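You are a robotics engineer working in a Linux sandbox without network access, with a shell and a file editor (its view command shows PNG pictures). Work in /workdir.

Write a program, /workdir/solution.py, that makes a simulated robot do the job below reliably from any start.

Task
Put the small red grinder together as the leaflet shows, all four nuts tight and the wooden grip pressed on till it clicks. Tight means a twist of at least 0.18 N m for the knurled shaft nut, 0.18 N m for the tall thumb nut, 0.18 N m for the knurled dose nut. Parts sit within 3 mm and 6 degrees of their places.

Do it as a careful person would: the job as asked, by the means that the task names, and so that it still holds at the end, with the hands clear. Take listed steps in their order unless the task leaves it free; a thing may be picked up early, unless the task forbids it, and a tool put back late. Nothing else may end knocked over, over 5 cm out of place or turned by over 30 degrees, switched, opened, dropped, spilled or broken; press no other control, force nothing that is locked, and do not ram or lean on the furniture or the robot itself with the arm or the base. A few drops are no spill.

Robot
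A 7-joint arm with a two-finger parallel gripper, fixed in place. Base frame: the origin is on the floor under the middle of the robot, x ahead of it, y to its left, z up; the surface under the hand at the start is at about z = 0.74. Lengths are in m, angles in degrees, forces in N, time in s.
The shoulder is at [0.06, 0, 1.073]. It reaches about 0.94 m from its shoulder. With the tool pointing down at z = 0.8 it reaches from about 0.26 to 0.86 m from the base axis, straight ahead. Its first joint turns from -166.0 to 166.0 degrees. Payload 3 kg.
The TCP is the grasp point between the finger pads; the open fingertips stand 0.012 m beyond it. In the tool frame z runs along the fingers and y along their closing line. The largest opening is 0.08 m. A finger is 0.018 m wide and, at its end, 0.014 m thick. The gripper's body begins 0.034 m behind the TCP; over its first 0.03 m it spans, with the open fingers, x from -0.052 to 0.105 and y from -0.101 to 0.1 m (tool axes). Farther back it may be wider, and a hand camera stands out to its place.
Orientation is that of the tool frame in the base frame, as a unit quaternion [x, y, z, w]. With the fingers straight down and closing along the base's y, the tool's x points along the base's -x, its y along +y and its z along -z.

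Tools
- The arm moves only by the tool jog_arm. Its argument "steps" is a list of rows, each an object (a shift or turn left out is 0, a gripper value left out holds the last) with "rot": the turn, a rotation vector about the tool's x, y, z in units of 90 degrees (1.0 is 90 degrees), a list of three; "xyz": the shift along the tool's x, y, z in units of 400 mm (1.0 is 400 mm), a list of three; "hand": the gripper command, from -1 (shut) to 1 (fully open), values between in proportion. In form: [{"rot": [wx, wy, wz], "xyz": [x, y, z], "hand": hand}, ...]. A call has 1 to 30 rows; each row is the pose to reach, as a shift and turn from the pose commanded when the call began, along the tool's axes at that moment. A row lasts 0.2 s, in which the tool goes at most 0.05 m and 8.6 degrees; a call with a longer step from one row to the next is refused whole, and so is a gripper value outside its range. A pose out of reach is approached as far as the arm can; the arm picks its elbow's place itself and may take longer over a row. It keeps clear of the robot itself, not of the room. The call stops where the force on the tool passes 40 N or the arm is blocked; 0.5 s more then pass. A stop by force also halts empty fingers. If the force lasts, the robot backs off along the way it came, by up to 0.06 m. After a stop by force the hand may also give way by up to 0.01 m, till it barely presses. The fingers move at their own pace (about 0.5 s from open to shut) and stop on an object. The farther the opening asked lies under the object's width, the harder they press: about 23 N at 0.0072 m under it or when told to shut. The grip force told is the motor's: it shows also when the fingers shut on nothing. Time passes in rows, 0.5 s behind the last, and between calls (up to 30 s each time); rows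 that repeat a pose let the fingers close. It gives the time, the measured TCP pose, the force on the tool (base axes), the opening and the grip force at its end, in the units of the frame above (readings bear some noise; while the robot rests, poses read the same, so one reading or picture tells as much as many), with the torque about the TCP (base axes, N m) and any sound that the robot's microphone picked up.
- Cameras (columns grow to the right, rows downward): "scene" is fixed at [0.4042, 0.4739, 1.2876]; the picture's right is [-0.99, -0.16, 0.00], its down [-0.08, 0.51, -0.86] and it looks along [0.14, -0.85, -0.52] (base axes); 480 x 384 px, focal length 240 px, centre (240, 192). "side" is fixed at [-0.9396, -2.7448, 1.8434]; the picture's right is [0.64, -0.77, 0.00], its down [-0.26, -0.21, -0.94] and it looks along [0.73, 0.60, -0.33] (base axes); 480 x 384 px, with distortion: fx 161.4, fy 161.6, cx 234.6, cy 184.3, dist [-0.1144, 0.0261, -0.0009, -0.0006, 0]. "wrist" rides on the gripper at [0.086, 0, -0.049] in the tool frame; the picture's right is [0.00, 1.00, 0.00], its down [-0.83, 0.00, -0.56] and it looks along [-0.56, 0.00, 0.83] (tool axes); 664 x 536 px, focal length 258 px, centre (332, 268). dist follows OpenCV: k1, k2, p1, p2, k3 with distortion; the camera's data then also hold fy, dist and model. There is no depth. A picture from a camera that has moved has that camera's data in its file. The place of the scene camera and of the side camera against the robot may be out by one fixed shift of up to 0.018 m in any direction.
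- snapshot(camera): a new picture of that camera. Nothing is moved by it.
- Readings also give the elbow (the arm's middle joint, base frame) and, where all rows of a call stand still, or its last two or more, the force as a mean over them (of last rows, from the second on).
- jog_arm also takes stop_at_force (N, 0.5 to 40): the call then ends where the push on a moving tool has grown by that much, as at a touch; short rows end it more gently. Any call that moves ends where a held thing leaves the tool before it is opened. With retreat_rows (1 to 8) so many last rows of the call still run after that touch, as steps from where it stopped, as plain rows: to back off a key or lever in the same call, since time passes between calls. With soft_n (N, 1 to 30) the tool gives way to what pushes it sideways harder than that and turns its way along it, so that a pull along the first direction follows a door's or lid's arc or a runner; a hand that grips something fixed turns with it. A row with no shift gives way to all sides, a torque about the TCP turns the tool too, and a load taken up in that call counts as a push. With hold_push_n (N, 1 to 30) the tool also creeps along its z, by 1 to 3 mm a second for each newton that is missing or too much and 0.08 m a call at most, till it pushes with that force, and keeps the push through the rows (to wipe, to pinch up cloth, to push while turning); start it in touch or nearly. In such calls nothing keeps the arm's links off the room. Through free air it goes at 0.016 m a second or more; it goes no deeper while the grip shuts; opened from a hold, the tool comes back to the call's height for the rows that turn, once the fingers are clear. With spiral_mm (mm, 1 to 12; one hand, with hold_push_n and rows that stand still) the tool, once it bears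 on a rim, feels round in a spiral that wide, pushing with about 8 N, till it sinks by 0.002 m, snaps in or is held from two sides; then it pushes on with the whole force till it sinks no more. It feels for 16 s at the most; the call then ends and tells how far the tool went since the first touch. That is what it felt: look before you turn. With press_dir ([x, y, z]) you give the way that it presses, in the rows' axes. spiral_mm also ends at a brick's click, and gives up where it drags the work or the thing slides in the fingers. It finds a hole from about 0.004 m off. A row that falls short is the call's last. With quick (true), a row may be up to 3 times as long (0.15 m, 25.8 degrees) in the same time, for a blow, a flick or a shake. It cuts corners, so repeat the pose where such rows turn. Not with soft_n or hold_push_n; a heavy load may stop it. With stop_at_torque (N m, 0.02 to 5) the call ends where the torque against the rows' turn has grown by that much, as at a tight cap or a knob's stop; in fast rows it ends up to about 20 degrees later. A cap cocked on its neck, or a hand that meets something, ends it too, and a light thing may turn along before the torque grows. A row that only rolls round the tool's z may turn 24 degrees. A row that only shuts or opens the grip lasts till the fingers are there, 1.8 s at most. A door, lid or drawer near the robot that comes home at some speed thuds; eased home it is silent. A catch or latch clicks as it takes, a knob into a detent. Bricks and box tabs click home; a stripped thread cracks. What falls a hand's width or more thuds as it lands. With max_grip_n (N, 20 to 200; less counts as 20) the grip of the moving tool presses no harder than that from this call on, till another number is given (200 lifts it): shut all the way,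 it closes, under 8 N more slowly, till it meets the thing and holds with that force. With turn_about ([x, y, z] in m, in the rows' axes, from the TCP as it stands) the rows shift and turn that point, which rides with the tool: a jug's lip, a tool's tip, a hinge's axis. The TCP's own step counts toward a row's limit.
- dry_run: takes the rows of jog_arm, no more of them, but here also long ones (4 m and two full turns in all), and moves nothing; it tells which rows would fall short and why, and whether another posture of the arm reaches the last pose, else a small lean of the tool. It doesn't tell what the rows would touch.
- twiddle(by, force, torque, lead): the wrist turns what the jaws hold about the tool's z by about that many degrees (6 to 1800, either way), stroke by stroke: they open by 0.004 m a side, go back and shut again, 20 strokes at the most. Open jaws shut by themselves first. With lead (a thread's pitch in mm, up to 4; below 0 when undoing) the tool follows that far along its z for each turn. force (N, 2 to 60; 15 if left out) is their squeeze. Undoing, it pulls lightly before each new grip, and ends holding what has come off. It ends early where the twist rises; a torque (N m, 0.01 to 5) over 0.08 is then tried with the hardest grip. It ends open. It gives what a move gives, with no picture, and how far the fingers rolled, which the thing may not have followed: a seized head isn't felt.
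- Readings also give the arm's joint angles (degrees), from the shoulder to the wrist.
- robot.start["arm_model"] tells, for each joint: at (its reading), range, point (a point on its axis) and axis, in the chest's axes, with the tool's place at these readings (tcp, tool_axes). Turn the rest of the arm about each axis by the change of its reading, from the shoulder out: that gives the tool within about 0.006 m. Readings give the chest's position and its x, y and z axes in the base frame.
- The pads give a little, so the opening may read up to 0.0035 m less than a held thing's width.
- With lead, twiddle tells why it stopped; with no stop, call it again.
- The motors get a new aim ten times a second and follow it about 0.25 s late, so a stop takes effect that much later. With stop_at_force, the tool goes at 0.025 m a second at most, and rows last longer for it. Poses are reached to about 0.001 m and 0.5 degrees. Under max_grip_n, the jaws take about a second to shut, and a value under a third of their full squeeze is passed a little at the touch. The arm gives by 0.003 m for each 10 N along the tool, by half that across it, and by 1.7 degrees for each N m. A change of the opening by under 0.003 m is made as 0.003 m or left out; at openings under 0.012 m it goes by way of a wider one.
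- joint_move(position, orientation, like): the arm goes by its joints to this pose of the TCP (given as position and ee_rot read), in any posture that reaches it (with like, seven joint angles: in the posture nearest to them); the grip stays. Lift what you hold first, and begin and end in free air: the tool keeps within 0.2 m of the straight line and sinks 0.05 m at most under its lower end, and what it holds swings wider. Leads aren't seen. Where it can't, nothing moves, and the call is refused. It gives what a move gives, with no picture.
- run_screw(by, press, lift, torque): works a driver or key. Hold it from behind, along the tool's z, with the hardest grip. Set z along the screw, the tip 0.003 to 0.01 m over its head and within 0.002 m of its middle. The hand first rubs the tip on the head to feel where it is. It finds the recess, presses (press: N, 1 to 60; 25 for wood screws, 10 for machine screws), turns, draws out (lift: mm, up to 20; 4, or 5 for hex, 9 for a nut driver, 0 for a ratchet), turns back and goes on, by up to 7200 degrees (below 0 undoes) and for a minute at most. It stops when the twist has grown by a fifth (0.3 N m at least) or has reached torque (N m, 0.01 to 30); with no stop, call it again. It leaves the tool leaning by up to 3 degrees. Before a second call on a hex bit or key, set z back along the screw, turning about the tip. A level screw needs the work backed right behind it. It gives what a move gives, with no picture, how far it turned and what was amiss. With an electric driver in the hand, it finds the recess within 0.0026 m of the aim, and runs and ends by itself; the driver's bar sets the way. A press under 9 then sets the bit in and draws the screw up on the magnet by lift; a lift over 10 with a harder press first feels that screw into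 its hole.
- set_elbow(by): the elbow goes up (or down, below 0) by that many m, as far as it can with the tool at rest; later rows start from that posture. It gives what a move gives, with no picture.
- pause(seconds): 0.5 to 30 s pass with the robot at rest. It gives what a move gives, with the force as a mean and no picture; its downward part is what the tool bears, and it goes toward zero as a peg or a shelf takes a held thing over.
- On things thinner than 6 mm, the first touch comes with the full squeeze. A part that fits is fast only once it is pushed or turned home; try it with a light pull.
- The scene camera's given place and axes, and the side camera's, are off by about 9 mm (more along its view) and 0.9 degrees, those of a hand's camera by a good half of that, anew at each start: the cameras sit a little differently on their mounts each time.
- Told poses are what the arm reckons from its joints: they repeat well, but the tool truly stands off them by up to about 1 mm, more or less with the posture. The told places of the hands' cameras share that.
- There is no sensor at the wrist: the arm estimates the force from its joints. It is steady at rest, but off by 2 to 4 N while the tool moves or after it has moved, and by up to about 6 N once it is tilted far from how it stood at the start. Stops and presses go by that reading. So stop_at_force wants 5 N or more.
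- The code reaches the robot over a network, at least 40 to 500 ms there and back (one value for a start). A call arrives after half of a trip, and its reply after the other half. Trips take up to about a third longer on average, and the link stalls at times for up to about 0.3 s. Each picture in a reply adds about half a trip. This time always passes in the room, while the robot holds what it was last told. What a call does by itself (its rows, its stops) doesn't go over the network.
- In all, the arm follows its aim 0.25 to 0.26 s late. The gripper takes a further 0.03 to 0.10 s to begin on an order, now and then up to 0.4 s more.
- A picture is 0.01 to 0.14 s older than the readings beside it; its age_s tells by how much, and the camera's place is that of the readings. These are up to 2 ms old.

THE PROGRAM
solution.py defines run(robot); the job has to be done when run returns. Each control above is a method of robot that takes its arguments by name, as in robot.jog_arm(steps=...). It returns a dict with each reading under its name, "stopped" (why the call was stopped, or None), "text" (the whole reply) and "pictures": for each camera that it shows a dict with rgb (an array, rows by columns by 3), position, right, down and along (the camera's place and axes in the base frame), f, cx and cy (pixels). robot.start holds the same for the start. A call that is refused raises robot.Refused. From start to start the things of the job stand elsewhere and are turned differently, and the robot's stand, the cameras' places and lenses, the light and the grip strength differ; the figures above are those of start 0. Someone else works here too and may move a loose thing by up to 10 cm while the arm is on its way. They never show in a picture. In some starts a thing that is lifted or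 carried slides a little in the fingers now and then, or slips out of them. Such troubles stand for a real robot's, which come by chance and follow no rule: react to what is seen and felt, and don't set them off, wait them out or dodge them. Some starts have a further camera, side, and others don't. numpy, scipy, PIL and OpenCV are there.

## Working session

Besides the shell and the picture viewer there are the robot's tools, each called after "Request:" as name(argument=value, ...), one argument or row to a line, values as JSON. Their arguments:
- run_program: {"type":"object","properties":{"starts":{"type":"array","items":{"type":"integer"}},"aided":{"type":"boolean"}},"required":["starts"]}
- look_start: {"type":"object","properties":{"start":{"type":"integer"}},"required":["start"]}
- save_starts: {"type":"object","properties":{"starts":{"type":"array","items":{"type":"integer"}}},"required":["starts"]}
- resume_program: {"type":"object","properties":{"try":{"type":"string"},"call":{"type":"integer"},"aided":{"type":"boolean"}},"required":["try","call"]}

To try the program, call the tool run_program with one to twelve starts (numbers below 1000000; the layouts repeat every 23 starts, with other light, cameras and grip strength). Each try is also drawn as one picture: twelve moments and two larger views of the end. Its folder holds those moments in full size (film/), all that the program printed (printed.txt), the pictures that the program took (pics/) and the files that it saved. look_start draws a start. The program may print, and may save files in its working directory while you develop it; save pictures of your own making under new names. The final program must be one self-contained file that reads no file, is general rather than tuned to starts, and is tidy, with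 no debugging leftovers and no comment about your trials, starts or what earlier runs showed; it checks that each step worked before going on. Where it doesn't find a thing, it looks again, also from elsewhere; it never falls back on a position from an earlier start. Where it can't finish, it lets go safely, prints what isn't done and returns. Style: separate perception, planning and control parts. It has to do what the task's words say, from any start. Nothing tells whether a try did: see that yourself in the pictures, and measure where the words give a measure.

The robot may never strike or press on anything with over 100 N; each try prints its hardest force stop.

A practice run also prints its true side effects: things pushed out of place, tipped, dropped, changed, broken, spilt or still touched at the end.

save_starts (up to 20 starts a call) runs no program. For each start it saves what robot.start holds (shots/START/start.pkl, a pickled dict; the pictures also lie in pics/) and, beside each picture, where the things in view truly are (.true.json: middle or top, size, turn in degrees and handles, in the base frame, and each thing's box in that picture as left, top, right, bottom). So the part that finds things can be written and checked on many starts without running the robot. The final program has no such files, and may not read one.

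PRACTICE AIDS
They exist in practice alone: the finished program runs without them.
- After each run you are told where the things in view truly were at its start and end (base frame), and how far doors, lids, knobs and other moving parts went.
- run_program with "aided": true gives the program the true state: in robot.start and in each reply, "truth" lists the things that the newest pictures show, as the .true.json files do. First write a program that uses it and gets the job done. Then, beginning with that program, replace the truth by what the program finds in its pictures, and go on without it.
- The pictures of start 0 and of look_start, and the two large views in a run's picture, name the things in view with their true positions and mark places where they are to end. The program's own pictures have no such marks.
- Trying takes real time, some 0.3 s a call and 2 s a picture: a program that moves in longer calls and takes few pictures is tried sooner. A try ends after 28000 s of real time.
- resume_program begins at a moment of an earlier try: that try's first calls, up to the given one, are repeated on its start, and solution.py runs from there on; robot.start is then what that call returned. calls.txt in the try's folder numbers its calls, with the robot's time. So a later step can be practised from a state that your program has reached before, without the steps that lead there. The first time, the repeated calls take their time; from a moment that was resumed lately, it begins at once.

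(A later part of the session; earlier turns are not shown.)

```bash
cd /workdir && ls && wc -l src/*.py && ls dev runs | head -120
```

```text
dev
pics
runs
shots
solution.py
src
start0
v
   247 src/a_geometry.py
   257 src/b_kit.py
   213 src/c_view.py
   242 src/d_find.py
   179 src/d_know.py
    82 src/e_chain.py
   487 src/f_plan.py
   123 src/g_arm.py
   247 src/h_hand.py
   179 src/i_job.py
  2256 total
dev:
_all.py
arm0.py
ba.py
base.py
body0.pkl
build.py
dims.py
e1.py
e2.py
e3.py
e4.py
ed.py
fit_body.py
fit_fing.py
fit_fix.py
fit_parts.py
found0.pkl
found1.pkl
found10.pkl
found11.pkl
found2.pkl
found3.pkl
found4.pkl
found5.pkl
found6.pkl
found7.pkl
found8.pkl
found9.pkl
lg.sh
lib.py
refit.py
sb.sh
sheet.py
spy.py
st.py
t.py
t_body.py
t_chain.py
t_comp.py
t_false.py
t_find.py
t_map.py
t_ortho.py
t_plan.py
t_sheet.py
t_track.py
tri.py
truth.py

runs:
002_start1
003_start0
004_start0
005_start0
006_start0
007_start0
007_start1
007_start10
007_start11
007_start2
007_start3
007_start4
007_start5
007_start6
007_start7
007_start8
007_start9
008_start11
009_start11
010_start11
011_start11
012_start11
013_start11
014_start0
014_start1
014_start2
014_start3
014_start4
014_start5
014_start6
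014_start7
015_start23
015_start25
015_start27
015_start28
015_start29
015_start30
015_start31
015_start32
015_start33
015_start34
```

```bash
cd /workdir && cat src/a_geometry.py src/b_kit.py
```

```text
"""Assembles the small red grinder as its leaflet shows.

The file has four parts: geometry (frames, solids and the drawings of the kit), perception
(finding and measuring things with the wrist camera), planning (reach and clearance) and control
(moving the arm and fitting the parts).
"""
import copy
import functools
import itertools
from typing import NamedTuple

import cv2
import numpy as np
from scipy.spatial.transform import Rotation

MM = 0.001
DEG = np.pi / 180
X, Y, Z = np.eye(3)


# ======================================================================================
# Geometry
# ======================================================================================

def frame(position=(0, 0, 0), rotation=None):
    pose = np.eye(4)
    pose[:3, 3] = position
    if rotation is not None:
        pose[:3, :3] = rotation
    return pose


def turn(vector):
    return cv2.Rodrigues(np.asarray(vector, float))[0]


def turn_vector(rotation):
    return Rotation.from_matrix(rotation[:3, :3]).as_rotvec()


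def inverse(pose):
    return frame(-pose[:3, :3].T @ pose[:3, 3], pose[:3, :3].T)


def apply(pose, points):
    return np.asarray(points) @ pose[:3, :3].T + pose[:3, 3]


def shifted(pose, shift):
    return frame(pose[:3, 3] + shift, pose[:3, :3])


def nudged(pose, step):
    """The pose shifted by step[:3] and turned about its own origin by step[3:], in the parent's axes."""
    return frame(pose[:3, 3] + step[:3], turn(step[3:6]) @ pose[:3, :3])


def between(start, goal, shares):
    """Poses on the straight way from start (0) to goal (1)."""
    move = np.r_[goal[:3, 3] - start[:3, 3], turn_vector(goal @ inverse(start))]
    return np.array([nudged(start, share * move) for share in shares])


def apart(first, second):
    """The distance and the angle between two poses."""
    return np.linalg.norm(first[:3, 3] - second[:3, 3]), np.linalg.norm(turn_vector(inverse(first) @ second))


def unit(vectors):
    vectors = np.asarray(vectors, float)
    return vectors / (np.linalg.norm(vectors, axis=-1, keepdims=True) + 1e-12)


def wrap(angle):
    return (angle + np.pi) % (2 * np.pi) - np.pi


def heading(vector):
    return float(np.arctan2(vector[1], vector[0]))


def level(angle):
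    return np.array([np.cos(angle), np.sin(angle), 0.0 * angle])


def line_points(start, end, step):
    count = int(np.clip(np.linalg.norm(end - start) / step, 1, 40))
    share = (np.arange(count)[:, None] + 0.5) / count
    return start + share * (end - start), np.tile(unit(end - start), (count, 1))


class Round:
    """A cylinder, cone or tube along z, given in mm; radius and bore may be (bottom, top) pairs."""

    def __init__(self, z0, z1, radius, bore=0.0, at=(0, 0), gap=0.0, rims="bt"):
        self.z = np.array([z0, z1]) * MM
        self.radius = np.ones(2) * radius * MM
        self.bore = np.ones(2) * bore * MM
        self.at = np.array([at[0], at[1], 0.0]) * MM
        self.gap = gap * DEG
        self.rims = rims

    def circle(self, radius, z, step):
        count = int(np.clip(2 * np.pi * radius / step, 10, 90))
        angle = self.gap + (np.arange(count) + 0.5) * 2 * (np.pi - self.gap) / count
        cos, sin = np.cos(angle), np.sin(angle)
        return self.at + np.c_[radius * cos, radius * sin, 0 * cos + z], np.c_[-sin, cos, 0 * cos]

    def outline(self, eye, step):
        """Points and directions of the edges that may show from the eye."""
        found = [self.circle(radii[end], self.z[end], step) for end in (0, 1) if "bt"[end] in self.rims
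                 for radii in (self.radius, self.bore) if radii[end] > 0]
        eye = eye - self.at
        slope = (self.radius[1] - self.radius[0]) / (self.z[1] - self.z[0])
        cosine = (self.radius[0] + slope * (eye[2] - self.z[0])) / (np.hypot(eye[0], eye[1]) + 1e-9)
        if abs(cosine) < 0.95 and self.z[1] - self.z[0] > 2.5 * MM:
            for side in (-1, 1):
                angle = heading(eye) + side * np.arccos(cosine)
                if abs(wrap(angle)) >= self.gap:
                    ends = self.at + self.radius[:, None] * level(angle) + self.z[:, None] * Z
                    found.append(line_points(ends[0], ends[1], step))
        return found

    def distance(self, points):
        """About how far the points are outside the solid (below 0 inside)."""
        local = points - self.at
        rho = np.hypot(local[..., 0], local[..., 1])
        share = np.clip((local[..., 2] - self.z[0]) / (self.z[1] - self.z[0]), 0, 1)
        across = rho - (self.radius[0] + share * (self.radius[1] - self.radius[0]))
        if self.bore.any():
            across = np.maximum(across, self.bore[0] + share * (self.bore[1] - self.bore[0]) - rho)
        if self.gap:
            across = np.maximum(across, rho * (self.gap - np.abs(np.arctan2(local[..., 1], local[..., 0]))))
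        along = np.maximum(self.z[0] - local[..., 2], local[..., 2] - self.z[1])
        return np.where((across > 0) & (along > 0), np.hypot(across, along), np.maximum(across, along))

    def skin(self, step):
        """Points all over the surface."""
        corners = np.array([[self.bore[0], self.z[0]], [self.radius[0], self.z[0]],
                            [self.radius[1], self.z[1]], [self.bore[1], self.z[1]], [self.bore[0], self.z[0]]])
        rings = []
        for start, end in zip(corners, corners[1:]):
            for radius, z in np.linspace(start, end, int(np.linalg.norm(end - start) / step) + 2)[:-1]:
                angle = np.linspace(self.gap, 2 * np.pi - self.gap, int(2 * np.pi * radius / step) + 2)
                rings.append(np.c_[radius * np.cos(angle), radius * np.sin(angle), 0 * angle + z])
        return self.at + np.vstack(rings)

    def hull(self):
        angle = np.linspace(0, 2 * np.pi, 24, endpoint=False)
        return self.at + np.vstack([np.c_[radius * np.cos(angle), radius * np.sin(angle), 0 * angle + z]
                                    for radius, z in zip(self.radius, self.z)])

    def bounds(self):
        reach = self.radius.max()
        return self.at + [-reach, -reach, self.z[0]], self.at + [reach, reach, self.z[1]]

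    def hides(self, points, eye):
        enter, leave = box_crossing(points, eye, *self.bounds())
        hidden = np.zeros(len(points), bool)
        near = np.flatnonzero(enter < leave)
        if len(near):
            count = 40 if self.bore.any() else 12
            share = enter[near, None] + (leave - enter)[near, None] * np.linspace(0.02, 0.98, count)
            samples = points[near, None] + share[..., None] * (eye - points[near, None])
            hidden[near] = (self.distance(samples) < -0.15 * MM).any(axis=1)
        return hidden


class Block:
    """A box given in mm by its x, y and z spans, then turned by pitch degrees about y and yaw about z."""

    def __init__(self, xs, ys, zs, yaw=0.0, pitch=0.0, edges="xyz"):
        self.edges = edges
        self.low, self.high = np.sort(np.array([xs, ys, zs], float) * MM).T
        self.axes = turn(Z * yaw * DEG) @ turn(Y * pitch * DEG)

    def outline(self, eye, step):
        found = []
        for axis in range(3):
            if "xyz"[axis] not in self.edges or self.high[axis] - self.low[axis] < 2.5 * MM:
                continue
            for first, second in itertools.product((self.low, self.high), repeat=2):
                start = self.low.copy()
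                start[axis - 1], start[axis - 2] = first[axis - 1], second[axis - 2]
                end = start.copy()
                end[axis] = self.high[axis]
                found.append(line_points(self.axes @ start, self.axes @ end, step))
        return found

    def distance(self, points):
        local = points @ self.axes
        outside = np.maximum(self.low - local, local - self.high)
        return np.linalg.norm(np.maximum(outside, 0), axis=-1) + np.minimum(outside.max(axis=-1), 0)

    def skin(self, step):
        ticks = [np.linspace(low, high, int((high - low) / step) + 2) for low, high in zip(self.low, self.high)]
        faces = [np.meshgrid(*(tick[[0, -1]] if index == axis else tick for index, tick in enumerate(ticks)))
                 for axis in range(3)]
        return np.vstack([np.stack(face, axis=-1).reshape(-1, 3) for face in faces]) @ self.axes.T

    def hull(self):
        return np.array(list(itertools.product(*zip(self.low, self.high)))) @ self.axes.T

    def bounds(self):
        return self.hull().min(axis=0), self.hull().max(axis=0)

    def hides(self, points, eye):
        enter, leave = box_crossing(points @ self.axes, eye @ self.axes,
                                    self.low + 0.15 * MM, self.high - 0.15 * MM)
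        return enter < leave


def box_crossing(points, eye, low, high):
    """Where the lines from the points (0) to the eye (1) enter and leave a box."""
    way = eye - points + 1e-12
    first, second = (low - points) / way, (high - points) / way
    return np.maximum(np.minimum(first, second).max(axis=1), 0), np.minimum(np.maximum(first, second).min(axis=1), 1)


class Shape:
    """A thing made of solids."""

    def __init__(self, *solids):
        self.solids = solids
        lows, highs = zip(*(solid.bounds() for solid in solids))
        self.low, self.high = np.min(lows, axis=0), np.max(highs, axis=0)
        self.middle = (self.low + self.high) / 2
        self.span = float(np.linalg.norm(self.high - self.low)) / 2

    def hides(self, points, eye):
        hidden = np.zeros(len(points), bool)
        near = np.flatnonzero(np.less(*box_crossing(points, eye, self.low, self.high)))
        for solid in self.solids if len(near) else ():
            hidden[near] |= solid.hides(points[near], eye)
        return hidden

    def outline(self, eye, step):
        points, ways = map(np.vstack, zip(*(edge for solid in self.solids for edge in solid.outline(eye, step))))
        seen = ~self.hides(points, eye)
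        return points[seen], ways[seen]

    @functools.lru_cache(maxsize=None)
    def skin(self, step):
        return np.vstack([solid.skin(step) for solid in self.solids])

    def distance(self, points):
        return np.min([solid.distance(points) for solid in self.solids], axis=0)


# The grinder's frame has its origin on the table under the burr shaft, x toward the doser and y
# toward the lever. A part's frame has its origin in the middle of its foot, z up as it is fitted.

TABLE = 0.74
PITCH = 1.25 * MM
PAD_MIDDLE = 3.4 * MM
TOP_LOW, TOP_HIGH = np.array([-260, -605]) * MM, np.array([284, 605]) * MM

# Colours against the table's: the middle and the width of log green, log red/green and log blue/green.
TINTS = {
    "black": ((-1.5, 0.04, 0.02), (0.7, 0.15, 0.15)), "steel": ((0, 0, 0.01), (1.6, 0.11, 0.13)),
    "brass": ((-0.3, 0.24, -0.78), (1.2, 0.18, 0.32)), "blue": ((-0.6, -0.35, 0.4), (1.2, 0.3, 0.3)),
    "red": ((-0.8, 1.05, -0.03), (1.2, 0.55, 0.25)), "wood": ((-0.1, 0.25, -0.34), (0.9, 0.14, 0.17)),
    "amber": ((-0.28, 0.34, -0.46), (0.8, 0.16, 0.2)), "pale blue": ((-0.1, -0.14, 0.07), (0.7, 0.09, 0.11))}


def lugs(inner, outer):
    """The two brackets by which a fixture is screwed to the table."""
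    return [solid for side in (1, -1) for solid in (
        Block((-11.5, 11.5), (side * inner, side * outer), (0, 2.6)),
        Round(2.6, 6, 4, at=(0, side * (outer - 10)), rims="b"))]


def knob(foot, top, radius):
    return Round(foot, top - 3, radius, rims="b"), Round(top - 3, top, (radius, radius - 1.5), rims="t")


def finger_blocks(inner, outer):
    """The room that the fingers sweep between two openings."""
    return [Block((-width, width), (side * (inner / 2 / MM + near), side * (outer / 2 / MM + far)), span)
            for side in (1, -1) for width, near, far, span in
            ((9, 0, 14, (-6, 12)), (10.5, 7, 21, (-19, -4)), (11, 13, 27, (-34, -16)))]


HAND = Shape(Block((-22, 22), (-102, 102), (-34, -60)), Block((-31, 31), (-103, 103), (-55, -105)),
             Block((-52, -22), (-19, 19), (-34, -80)),
             Block((24, 52), (-24, 24), (-121, -95), pitch=-34.5), Block((31, 92), (-24, 24), (-66, -100)),
             Round(-170, -105, 46), Block((-30, 30), (-92, 0), (-105, -152)))


class Hold:
    """A stretch of a thing that the fingers can pinch, in mm.

    The pads' middle goes to one of the heights, the lowest by choice, and the fingers stay above the floor.
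    It may stop short of the axis by one of the backs. Places lie off the axis, on a wall; turns is the
    number of ways round the axis that are tried.
    """

    def __init__(self, width, span, heights, floor=-99, backs=(0,), places=((0, 0),), turns=36, cost=0.0):
        self.width = width * MM
        self.span = np.array(span) * MM
        self.heights = np.array(heights) * MM
        self.floor = floor * MM
        self.backs = np.array(backs) * MM
        self.places = np.array(places) * MM
        self.turns = turns
        self.cost = cost


def wall(radius):
    return (0, radius), (0, -radius)


class Kind:
    """A kind of thing on the table.

    It has a drawing, a colour, and looks the same so many times in a turn (folds; 0 if it is round).
    texture weighs a match by how busy its faces look. A thing that rolls may lie or stand on its head.
    """

    def __init__(self, name, tint, folds, *solids, holds=(), rolls=False, reversible=False, texture=((0, 1), (1, 1))):
        self.name = name
        self.tint = tint
        self.folds = folds
        self.shape = Shape(*solids)
        self.holds = holds
        self.rolls = rolls
        self.reversible = reversible
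        self.texture = texture

    def resting(self, tilt):
        """The pose on a level top at height 0, tipped by so many degrees, its middle over the origin."""
        rotation = turn(Y * tilt * DEG)
        middle = rotation @ (self.shape.middle * Z)
        return frame((-middle[0], 0, -(self.shape.skin(2 * MM) @ rotation[2]).min()), rotation)

    def settled(self, pose):
        """The pose in which it comes to rest on the table when it is let go at the given one."""
        spot = np.r_[apply(pose, self.shape.middle)[:2], TABLE]
        if pose[2, 2] > 0.9:
            return frame(spot, turn(Z * heading(pose[:3, 0]))) @ self.resting(0)
        return frame(spot, turn(Z * heading(pose[:3, 2]))) @ self.resting(90)


class Thing:
    """A thing on the table, as last seen."""

    def __init__(self, kind, pose, loose=False):
        self.kind = kind
        self.loose = loose
        self.move(pose)

    def move(self, pose):
        self.pose = pose
        corners = apply(pose, np.vstack([solid.hull() for solid in self.shape.solids]))
        self.low, self.high = corners.min(axis=0), corners.max(axis=0)

    @property
    def shape(self):
        return self.kind.shape

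    @property
    def middle(self):
        return apply(self.pose, self.shape.middle)

    @property
    def lying(self):
        return abs(self.pose[2, 2]) < 0.7

    def versions(self):
        """A copy of the thing, and if its ends are alike, one taken the other way up."""
        flipped = self.pose @ frame(self.shape.high[2] * Z, turn(Y * np.pi))
        return [Thing(self.kind, pose) for pose in [self.pose] + [flipped] * self.kind.reversible]

    def points(self):
        return apply(self.pose, self.shape.skin(self.shape.span / 2))


BODY = Kind(
    "grinder body", "red", 1,
    Block((-73, 198), (-73.7, 73.7), (0, 16)),
    Round(16, 133, 66, rims="b"), Round(133, 145, 66.8),
    Round(145, 160, 4.7, rims="b"), Round(160, 174, 3.9, rims="t"),
    *(Round(145, 189, 3.8, at=(0, side * 54)) for side in (1, -1)),
    Block((62.2, 70.2), (-14.3, 14.3), (100, 176.4)), Block((31.5, 62.2), (-10.7, 10.7), (145, 162.5)),
    Round(86, 100, 48, at=(112, 0), rims="b"), Round(100, 108, 48, bore=45.3, at=(112, 0), rims="t"),
    Round(100, 157, 4, at=(112, 0)),
    Block((103.4, 120.6), (40, 100), (85, 90)), Round(90, 102, 2.8, at=(112, 90)),
    *(Block((72, 184), (side * 51.2, side * 60.2), (16, 24), edges="x") for side in (1, -1)),
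    *(Block((184, 196), (side * 52, side * 60.2), (16, 24), edges="") for side in (1, -1)),
    Block((72, 79), (-60, 60), (16, 24), edges=""),
    *(Block((58, 135), (side * 29, side * 35), (47, 53), edges="") for side in (1, -1)),
    *lugs(74, 97))
EASEL = Kind("easel", "steel", 1,
             Block((-190, 0), (-209, 209), (0, 3)), Block((-3, 0), (-209, 209), (0, 305), pitch=-30),
             *(Block((-174, -171), (side * 122, side * 127), (-55, 163), pitch=17, edges="") for side in (1, -1)))
NEXT_TABLE = Kind("things on the next table", "wood", 1, Block((-300, 300), (-790, -680), (0, 100)))
RACK = Kind("rack", "wood", 2, Block((-19.5, 19.5), (-105, 105), (0, 10.3)), *lugs(105, 127),
            *(Round(10.3, 20, 3, at=(0, 55 * place), rims="") for place in (-1.5, -0.5, 0.5, 1.5)))
STAND = Kind("ring stand", "wood", 2, Round(0, 16, 36, bore=22), *lugs(35, 56))
CARRIER = Kind("burr carrier", "steel", 3, Round(0, 8, 25.5), Round(8, 15, 12, bore=4.8),
               *(Block((25, 28.5), (-2, 2), (0, 8), yaw=120 * lug) for lug in range(3)),
               holds=[Hold(24, (8, 15), [17], floor=8), Hold(51, (0, 8), [9], floor=0, cost=0.5)],
               texture=((0.5, 0.75), (1.15, 0.5)))
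RING = Kind("burr ring", "steel", 0, Round(0, 9, 25, bore=12.8),
            holds=[Hold(50, (0, 9), [9, 12.5], floor=0)], texture=((0.45, 0.65), (0.4, 1.4)))
SHAFT_NUT = Kind("shaft nut", "brass", 0, Round(0, 14, 15, bore=4.1), holds=[Hold(30, (0, 14), [10, 16], floor=0)])
SPRING = Kind("spring", "blue", 0, Round(1.2, 20.8, 6.5, bore=4.8), Block((5, 6), (-0.5, 0.5), (0, 22), edges=""),
              rolls=True, reversible=True, holds=[Hold(14, (0, 22), [12, 17, 22], backs=(0, 4, 6, 8))])
HOUSING = Kind("burr housing", "brass", 1, Round(0, 34, 35.9), Round(34, 50, 27, bore=22.7),
               *(Block((-10, 10), (side * 34, side * 64), (21.5, 25.8)) for side in (1, -1)),
               *(Round(25.8, 25.85, 4.4, at=(0, side * 54), rims="t") for side in (1, -1)),
               holds=[Hold(54, (34, 50), [44, 50], floor=34)])
THUMB_NUT = Kind("thumb nut", "black", 0, Round(0, 24, 8), Round(24, 38, 13), rolls=True,
                 holds=[Hold(26, (24, 38), [31, 36], backs=(0, 3)), Hold(16, (0, 24), [5, 10], backs=(0, 4), cost=1.5)])
STAR = Kind("doser star", "steel", 6, Round(0, 20, 11, bore=4.4),
            *(Block((10, 37), (-1.5, 1.5), (0, 12), yaw=30 + 60 * vane) for vane in range(6)),
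            holds=[Hold(22, (12, 20), [21.5], floor=12)])
PLATE = Kind("dose plate", "brass", 0, Round(0, 3, 29), Round(3, 14, 11, bore=4.4),
             holds=[Hold(22, (3, 14), [13, 17], floor=3)])
SWEEPER = Kind("sweeper", "steel", 2, Round(0, 12, 11, bore=4.4),
               *(Block((-2, 2), (side * 10, side * 34), (0, 7)) for side in (1, -1)),
               holds=[Hold(22, (0, 12), [10, 15], floor=0)])
DOSE_NUT = Kind("dose nut", "red", 0, Round(0, 18, 14, bore=4.1), holds=[Hold(28, (0, 18), [12, 19], floor=0)])
GLASS = Kind("doser glass", "pale blue", 1, Round(0, 78, 43, bore=40, gap=28),
             *(Block((40, 43), (-1, 1), (0, 78), yaw=side * 28) for side in (1, -1)),
             holds=[Hold(4, (0, 78), [68, 73], places=wall(41))])
GRIP = Kind("wooden grip", "wood", 0, Round(0, 13, 9.1, rims="b"), Round(13, 27.5, (9.1, 12.2), rims=""),
            Round(27.5, 33.7, (12.2, 11), rims="t"), Round(33.7, 36, (11, 4), rims=""), rolls=True,
            holds=[Hold(24, (22, 33), [27, 31], backs=(0, 3)), Hold(18, (0, 14), [1, 5], backs=(0, 4), cost=1.5)])
SMALL_LID = Kind("small lid", "steel", 0, Round(0, 6, 39, rims=""), Round(6, 9, 44), *knob(9, 30, 8),
                 holds=[Hold(16, (9, 28), [20, 26, 30], floor=9)])
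HOPPER = Kind("hopper", "amber", 0, Round(0, 10, 19, bore=14, rims=""), Round(10, 20, 22, bore=14, rims=""),
              Round(20, 61, (22, 55), bore=(18, 52.5), rims=""), Round(61, 98, 55, bore=52.5, rims="t"),
              holds=[Hold(3.3, (61, 98), [88, 93], places=wall(53.4))])
GUARD = Kind("finger guard", "black", 0, Round(0, 37, 20, rims=""), Round(37, 40, 30), *knob(40, 75, 7),
             holds=[Hold(14, (40, 73), [64, 71], floor=40)])
LARGE_LID = Kind("large lid", "black", 0, Round(0, 6, 51, rims=""), Round(6, 9, 56), *knob(9, 30, 8),
                 holds=[Hold(16, (9, 28), [20, 26, 30], floor=9)])
TRAY = Kind("grounds tray", "black", 2, Block((-56, 56), (-48, 48), (0, 2.5), edges=""),
            *(Block((-54, 54), (side * inner, side * 49.7), (2.5, 15.6), edges=edges)
              for side in (1, -1) for inner, edges in ((47.5, ""), (49.6, "x"))),
            *(Block((side * inner, side * 57.7), (-46, 46), (2.5, 15.6), edges=edges)
              for side in (1, -1) for inner, edges in ((55.5, ""), (57.6, "y"))),
            holds=[Hold(2.5, (2, 16), [12.5], floor=4.5, turns=2, cost=0.02 * (40 - abs(along)),
                        places=((along, 48.7), (along, -48.7))) for along in (-40, -25, 0, 25, 40)])


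# All that is to be found besides the body and the easels, the easiest first.
INVENTORY = (TRAY, LARGE_LID, HOPPER, GLASS, SMALL_LID, HOUSING, RACK, STAND, GUARD, PLATE, CARRIER, RING, STAR,
             SWEEPER, SHAFT_NUT, DOSE_NUT, THUMB_NUT, THUMB_NUT, GRIP, SPRING, SPRING)


class Step:
    """One part of the leaflet, in mm in the grinder's frame.

    The part meets its shaft or socket `entry` above its seat. It comes straight down or by one of the ways (corners,
    counted from the end), and is left `proud` or `short` of its seat; finish names what takes it the rest of the way.
    It may be let go one of the drops too high. A keyed part has to face the right way; the others spin freely.
    """

    def __init__(self, kind, seat, entry, proud=0, short=0, finish=None, yaw=0, keyed=False, drops=(0, 4, 8), ways=((),)):
        self.kind = kind
        self.seat = frame(np.array(seat) * MM, turn(Z * yaw * DEG))
        self.entry = entry * MM
        self.offset = np.array([short, 0, proud]) * MM
        self.finish = finish
        self.keyed = keyed
        self.drops = np.array(drops) * MM
        self.ways = [np.array(way) * MM for way in ways]

    def landing(self, body):
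        return body @ shifted(self.seat, self.offset)

    def takes(self, pose, wanted, finished, aligned):
        """Whether a pose is near enough to the wanted one. Till it is finished, a part may stand off more."""
        off, middle = inverse(wanted) @ pose, self.kind.shape.middle
        shift = (apply(off, middle) - middle) / (2.8 * MM + 0.4 * self.offset * (not finished))
        angle = np.linalg.norm(turn_vector(off) * [1, 1, bool(self.kind.folds) and aligned])
        return np.linalg.norm(shift) < 1 and angle < (5 if finished else 9) * DEG


STEPS = (
    Step(CARRIER, (0, 0, 145), 29),
    Step(RING, (0, 0, 153), 21),
    Step(SHAFT_NUT, (0, 0, 162), 12, proud=7, finish="screw", drops=(0,)),
    *(Step(SPRING, (0, side * 54, 145), 44, drops=(0, 6, 12, 18)) for side in (1, -1)),
    Step(HOUSING, (0, 0, 147), 27, keyed=True),
    *(Step(THUMB_NUT, (0, side * 54, 173), 16, proud=7, finish="screw", drops=(0,)) for side in (1, -1)),
    Step(STAR, (112, 0, 100), 57),
    Step(PLATE, (112, 0, 120), 37),
    Step(SWEEPER, (112, 0, 134), 23),
    Step(DOSE_NUT, (112, 0, 146), 11, proud=7, finish="screw", drops=(0,)),
    Step(GLASS, (112, 0, 100), 77, yaw=180, keyed=True),
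    Step(GRIP, (112, 90, 90), 12, proud=4, finish="press", drops=(0,)),
    Step(SMALL_LID, (112, 0, 172), 6),
    Step(HOPPER, (0, 0, 184), 13),
    Step(GUARD, (0, 0, 198), 85, drops=(0, 4, 8, 14)),
    Step(LARGE_LID, (0, 0, 276), 6),
    Step(TRAY, (137, 0, 16), 17, short=39, finish="push", keyed=True, drops=(0,),
         ways=[((0, 0, 1.5), (28, 0, 1.5), (28, 0, 17), (28, side * 104, 17)) for side in (1, -1)]))


# The parts that stay in sight and that later work might disturb.
OUTERMOST = (GLASS, GRIP, SMALL_LID, HOPPER, LARGE_LID)
```

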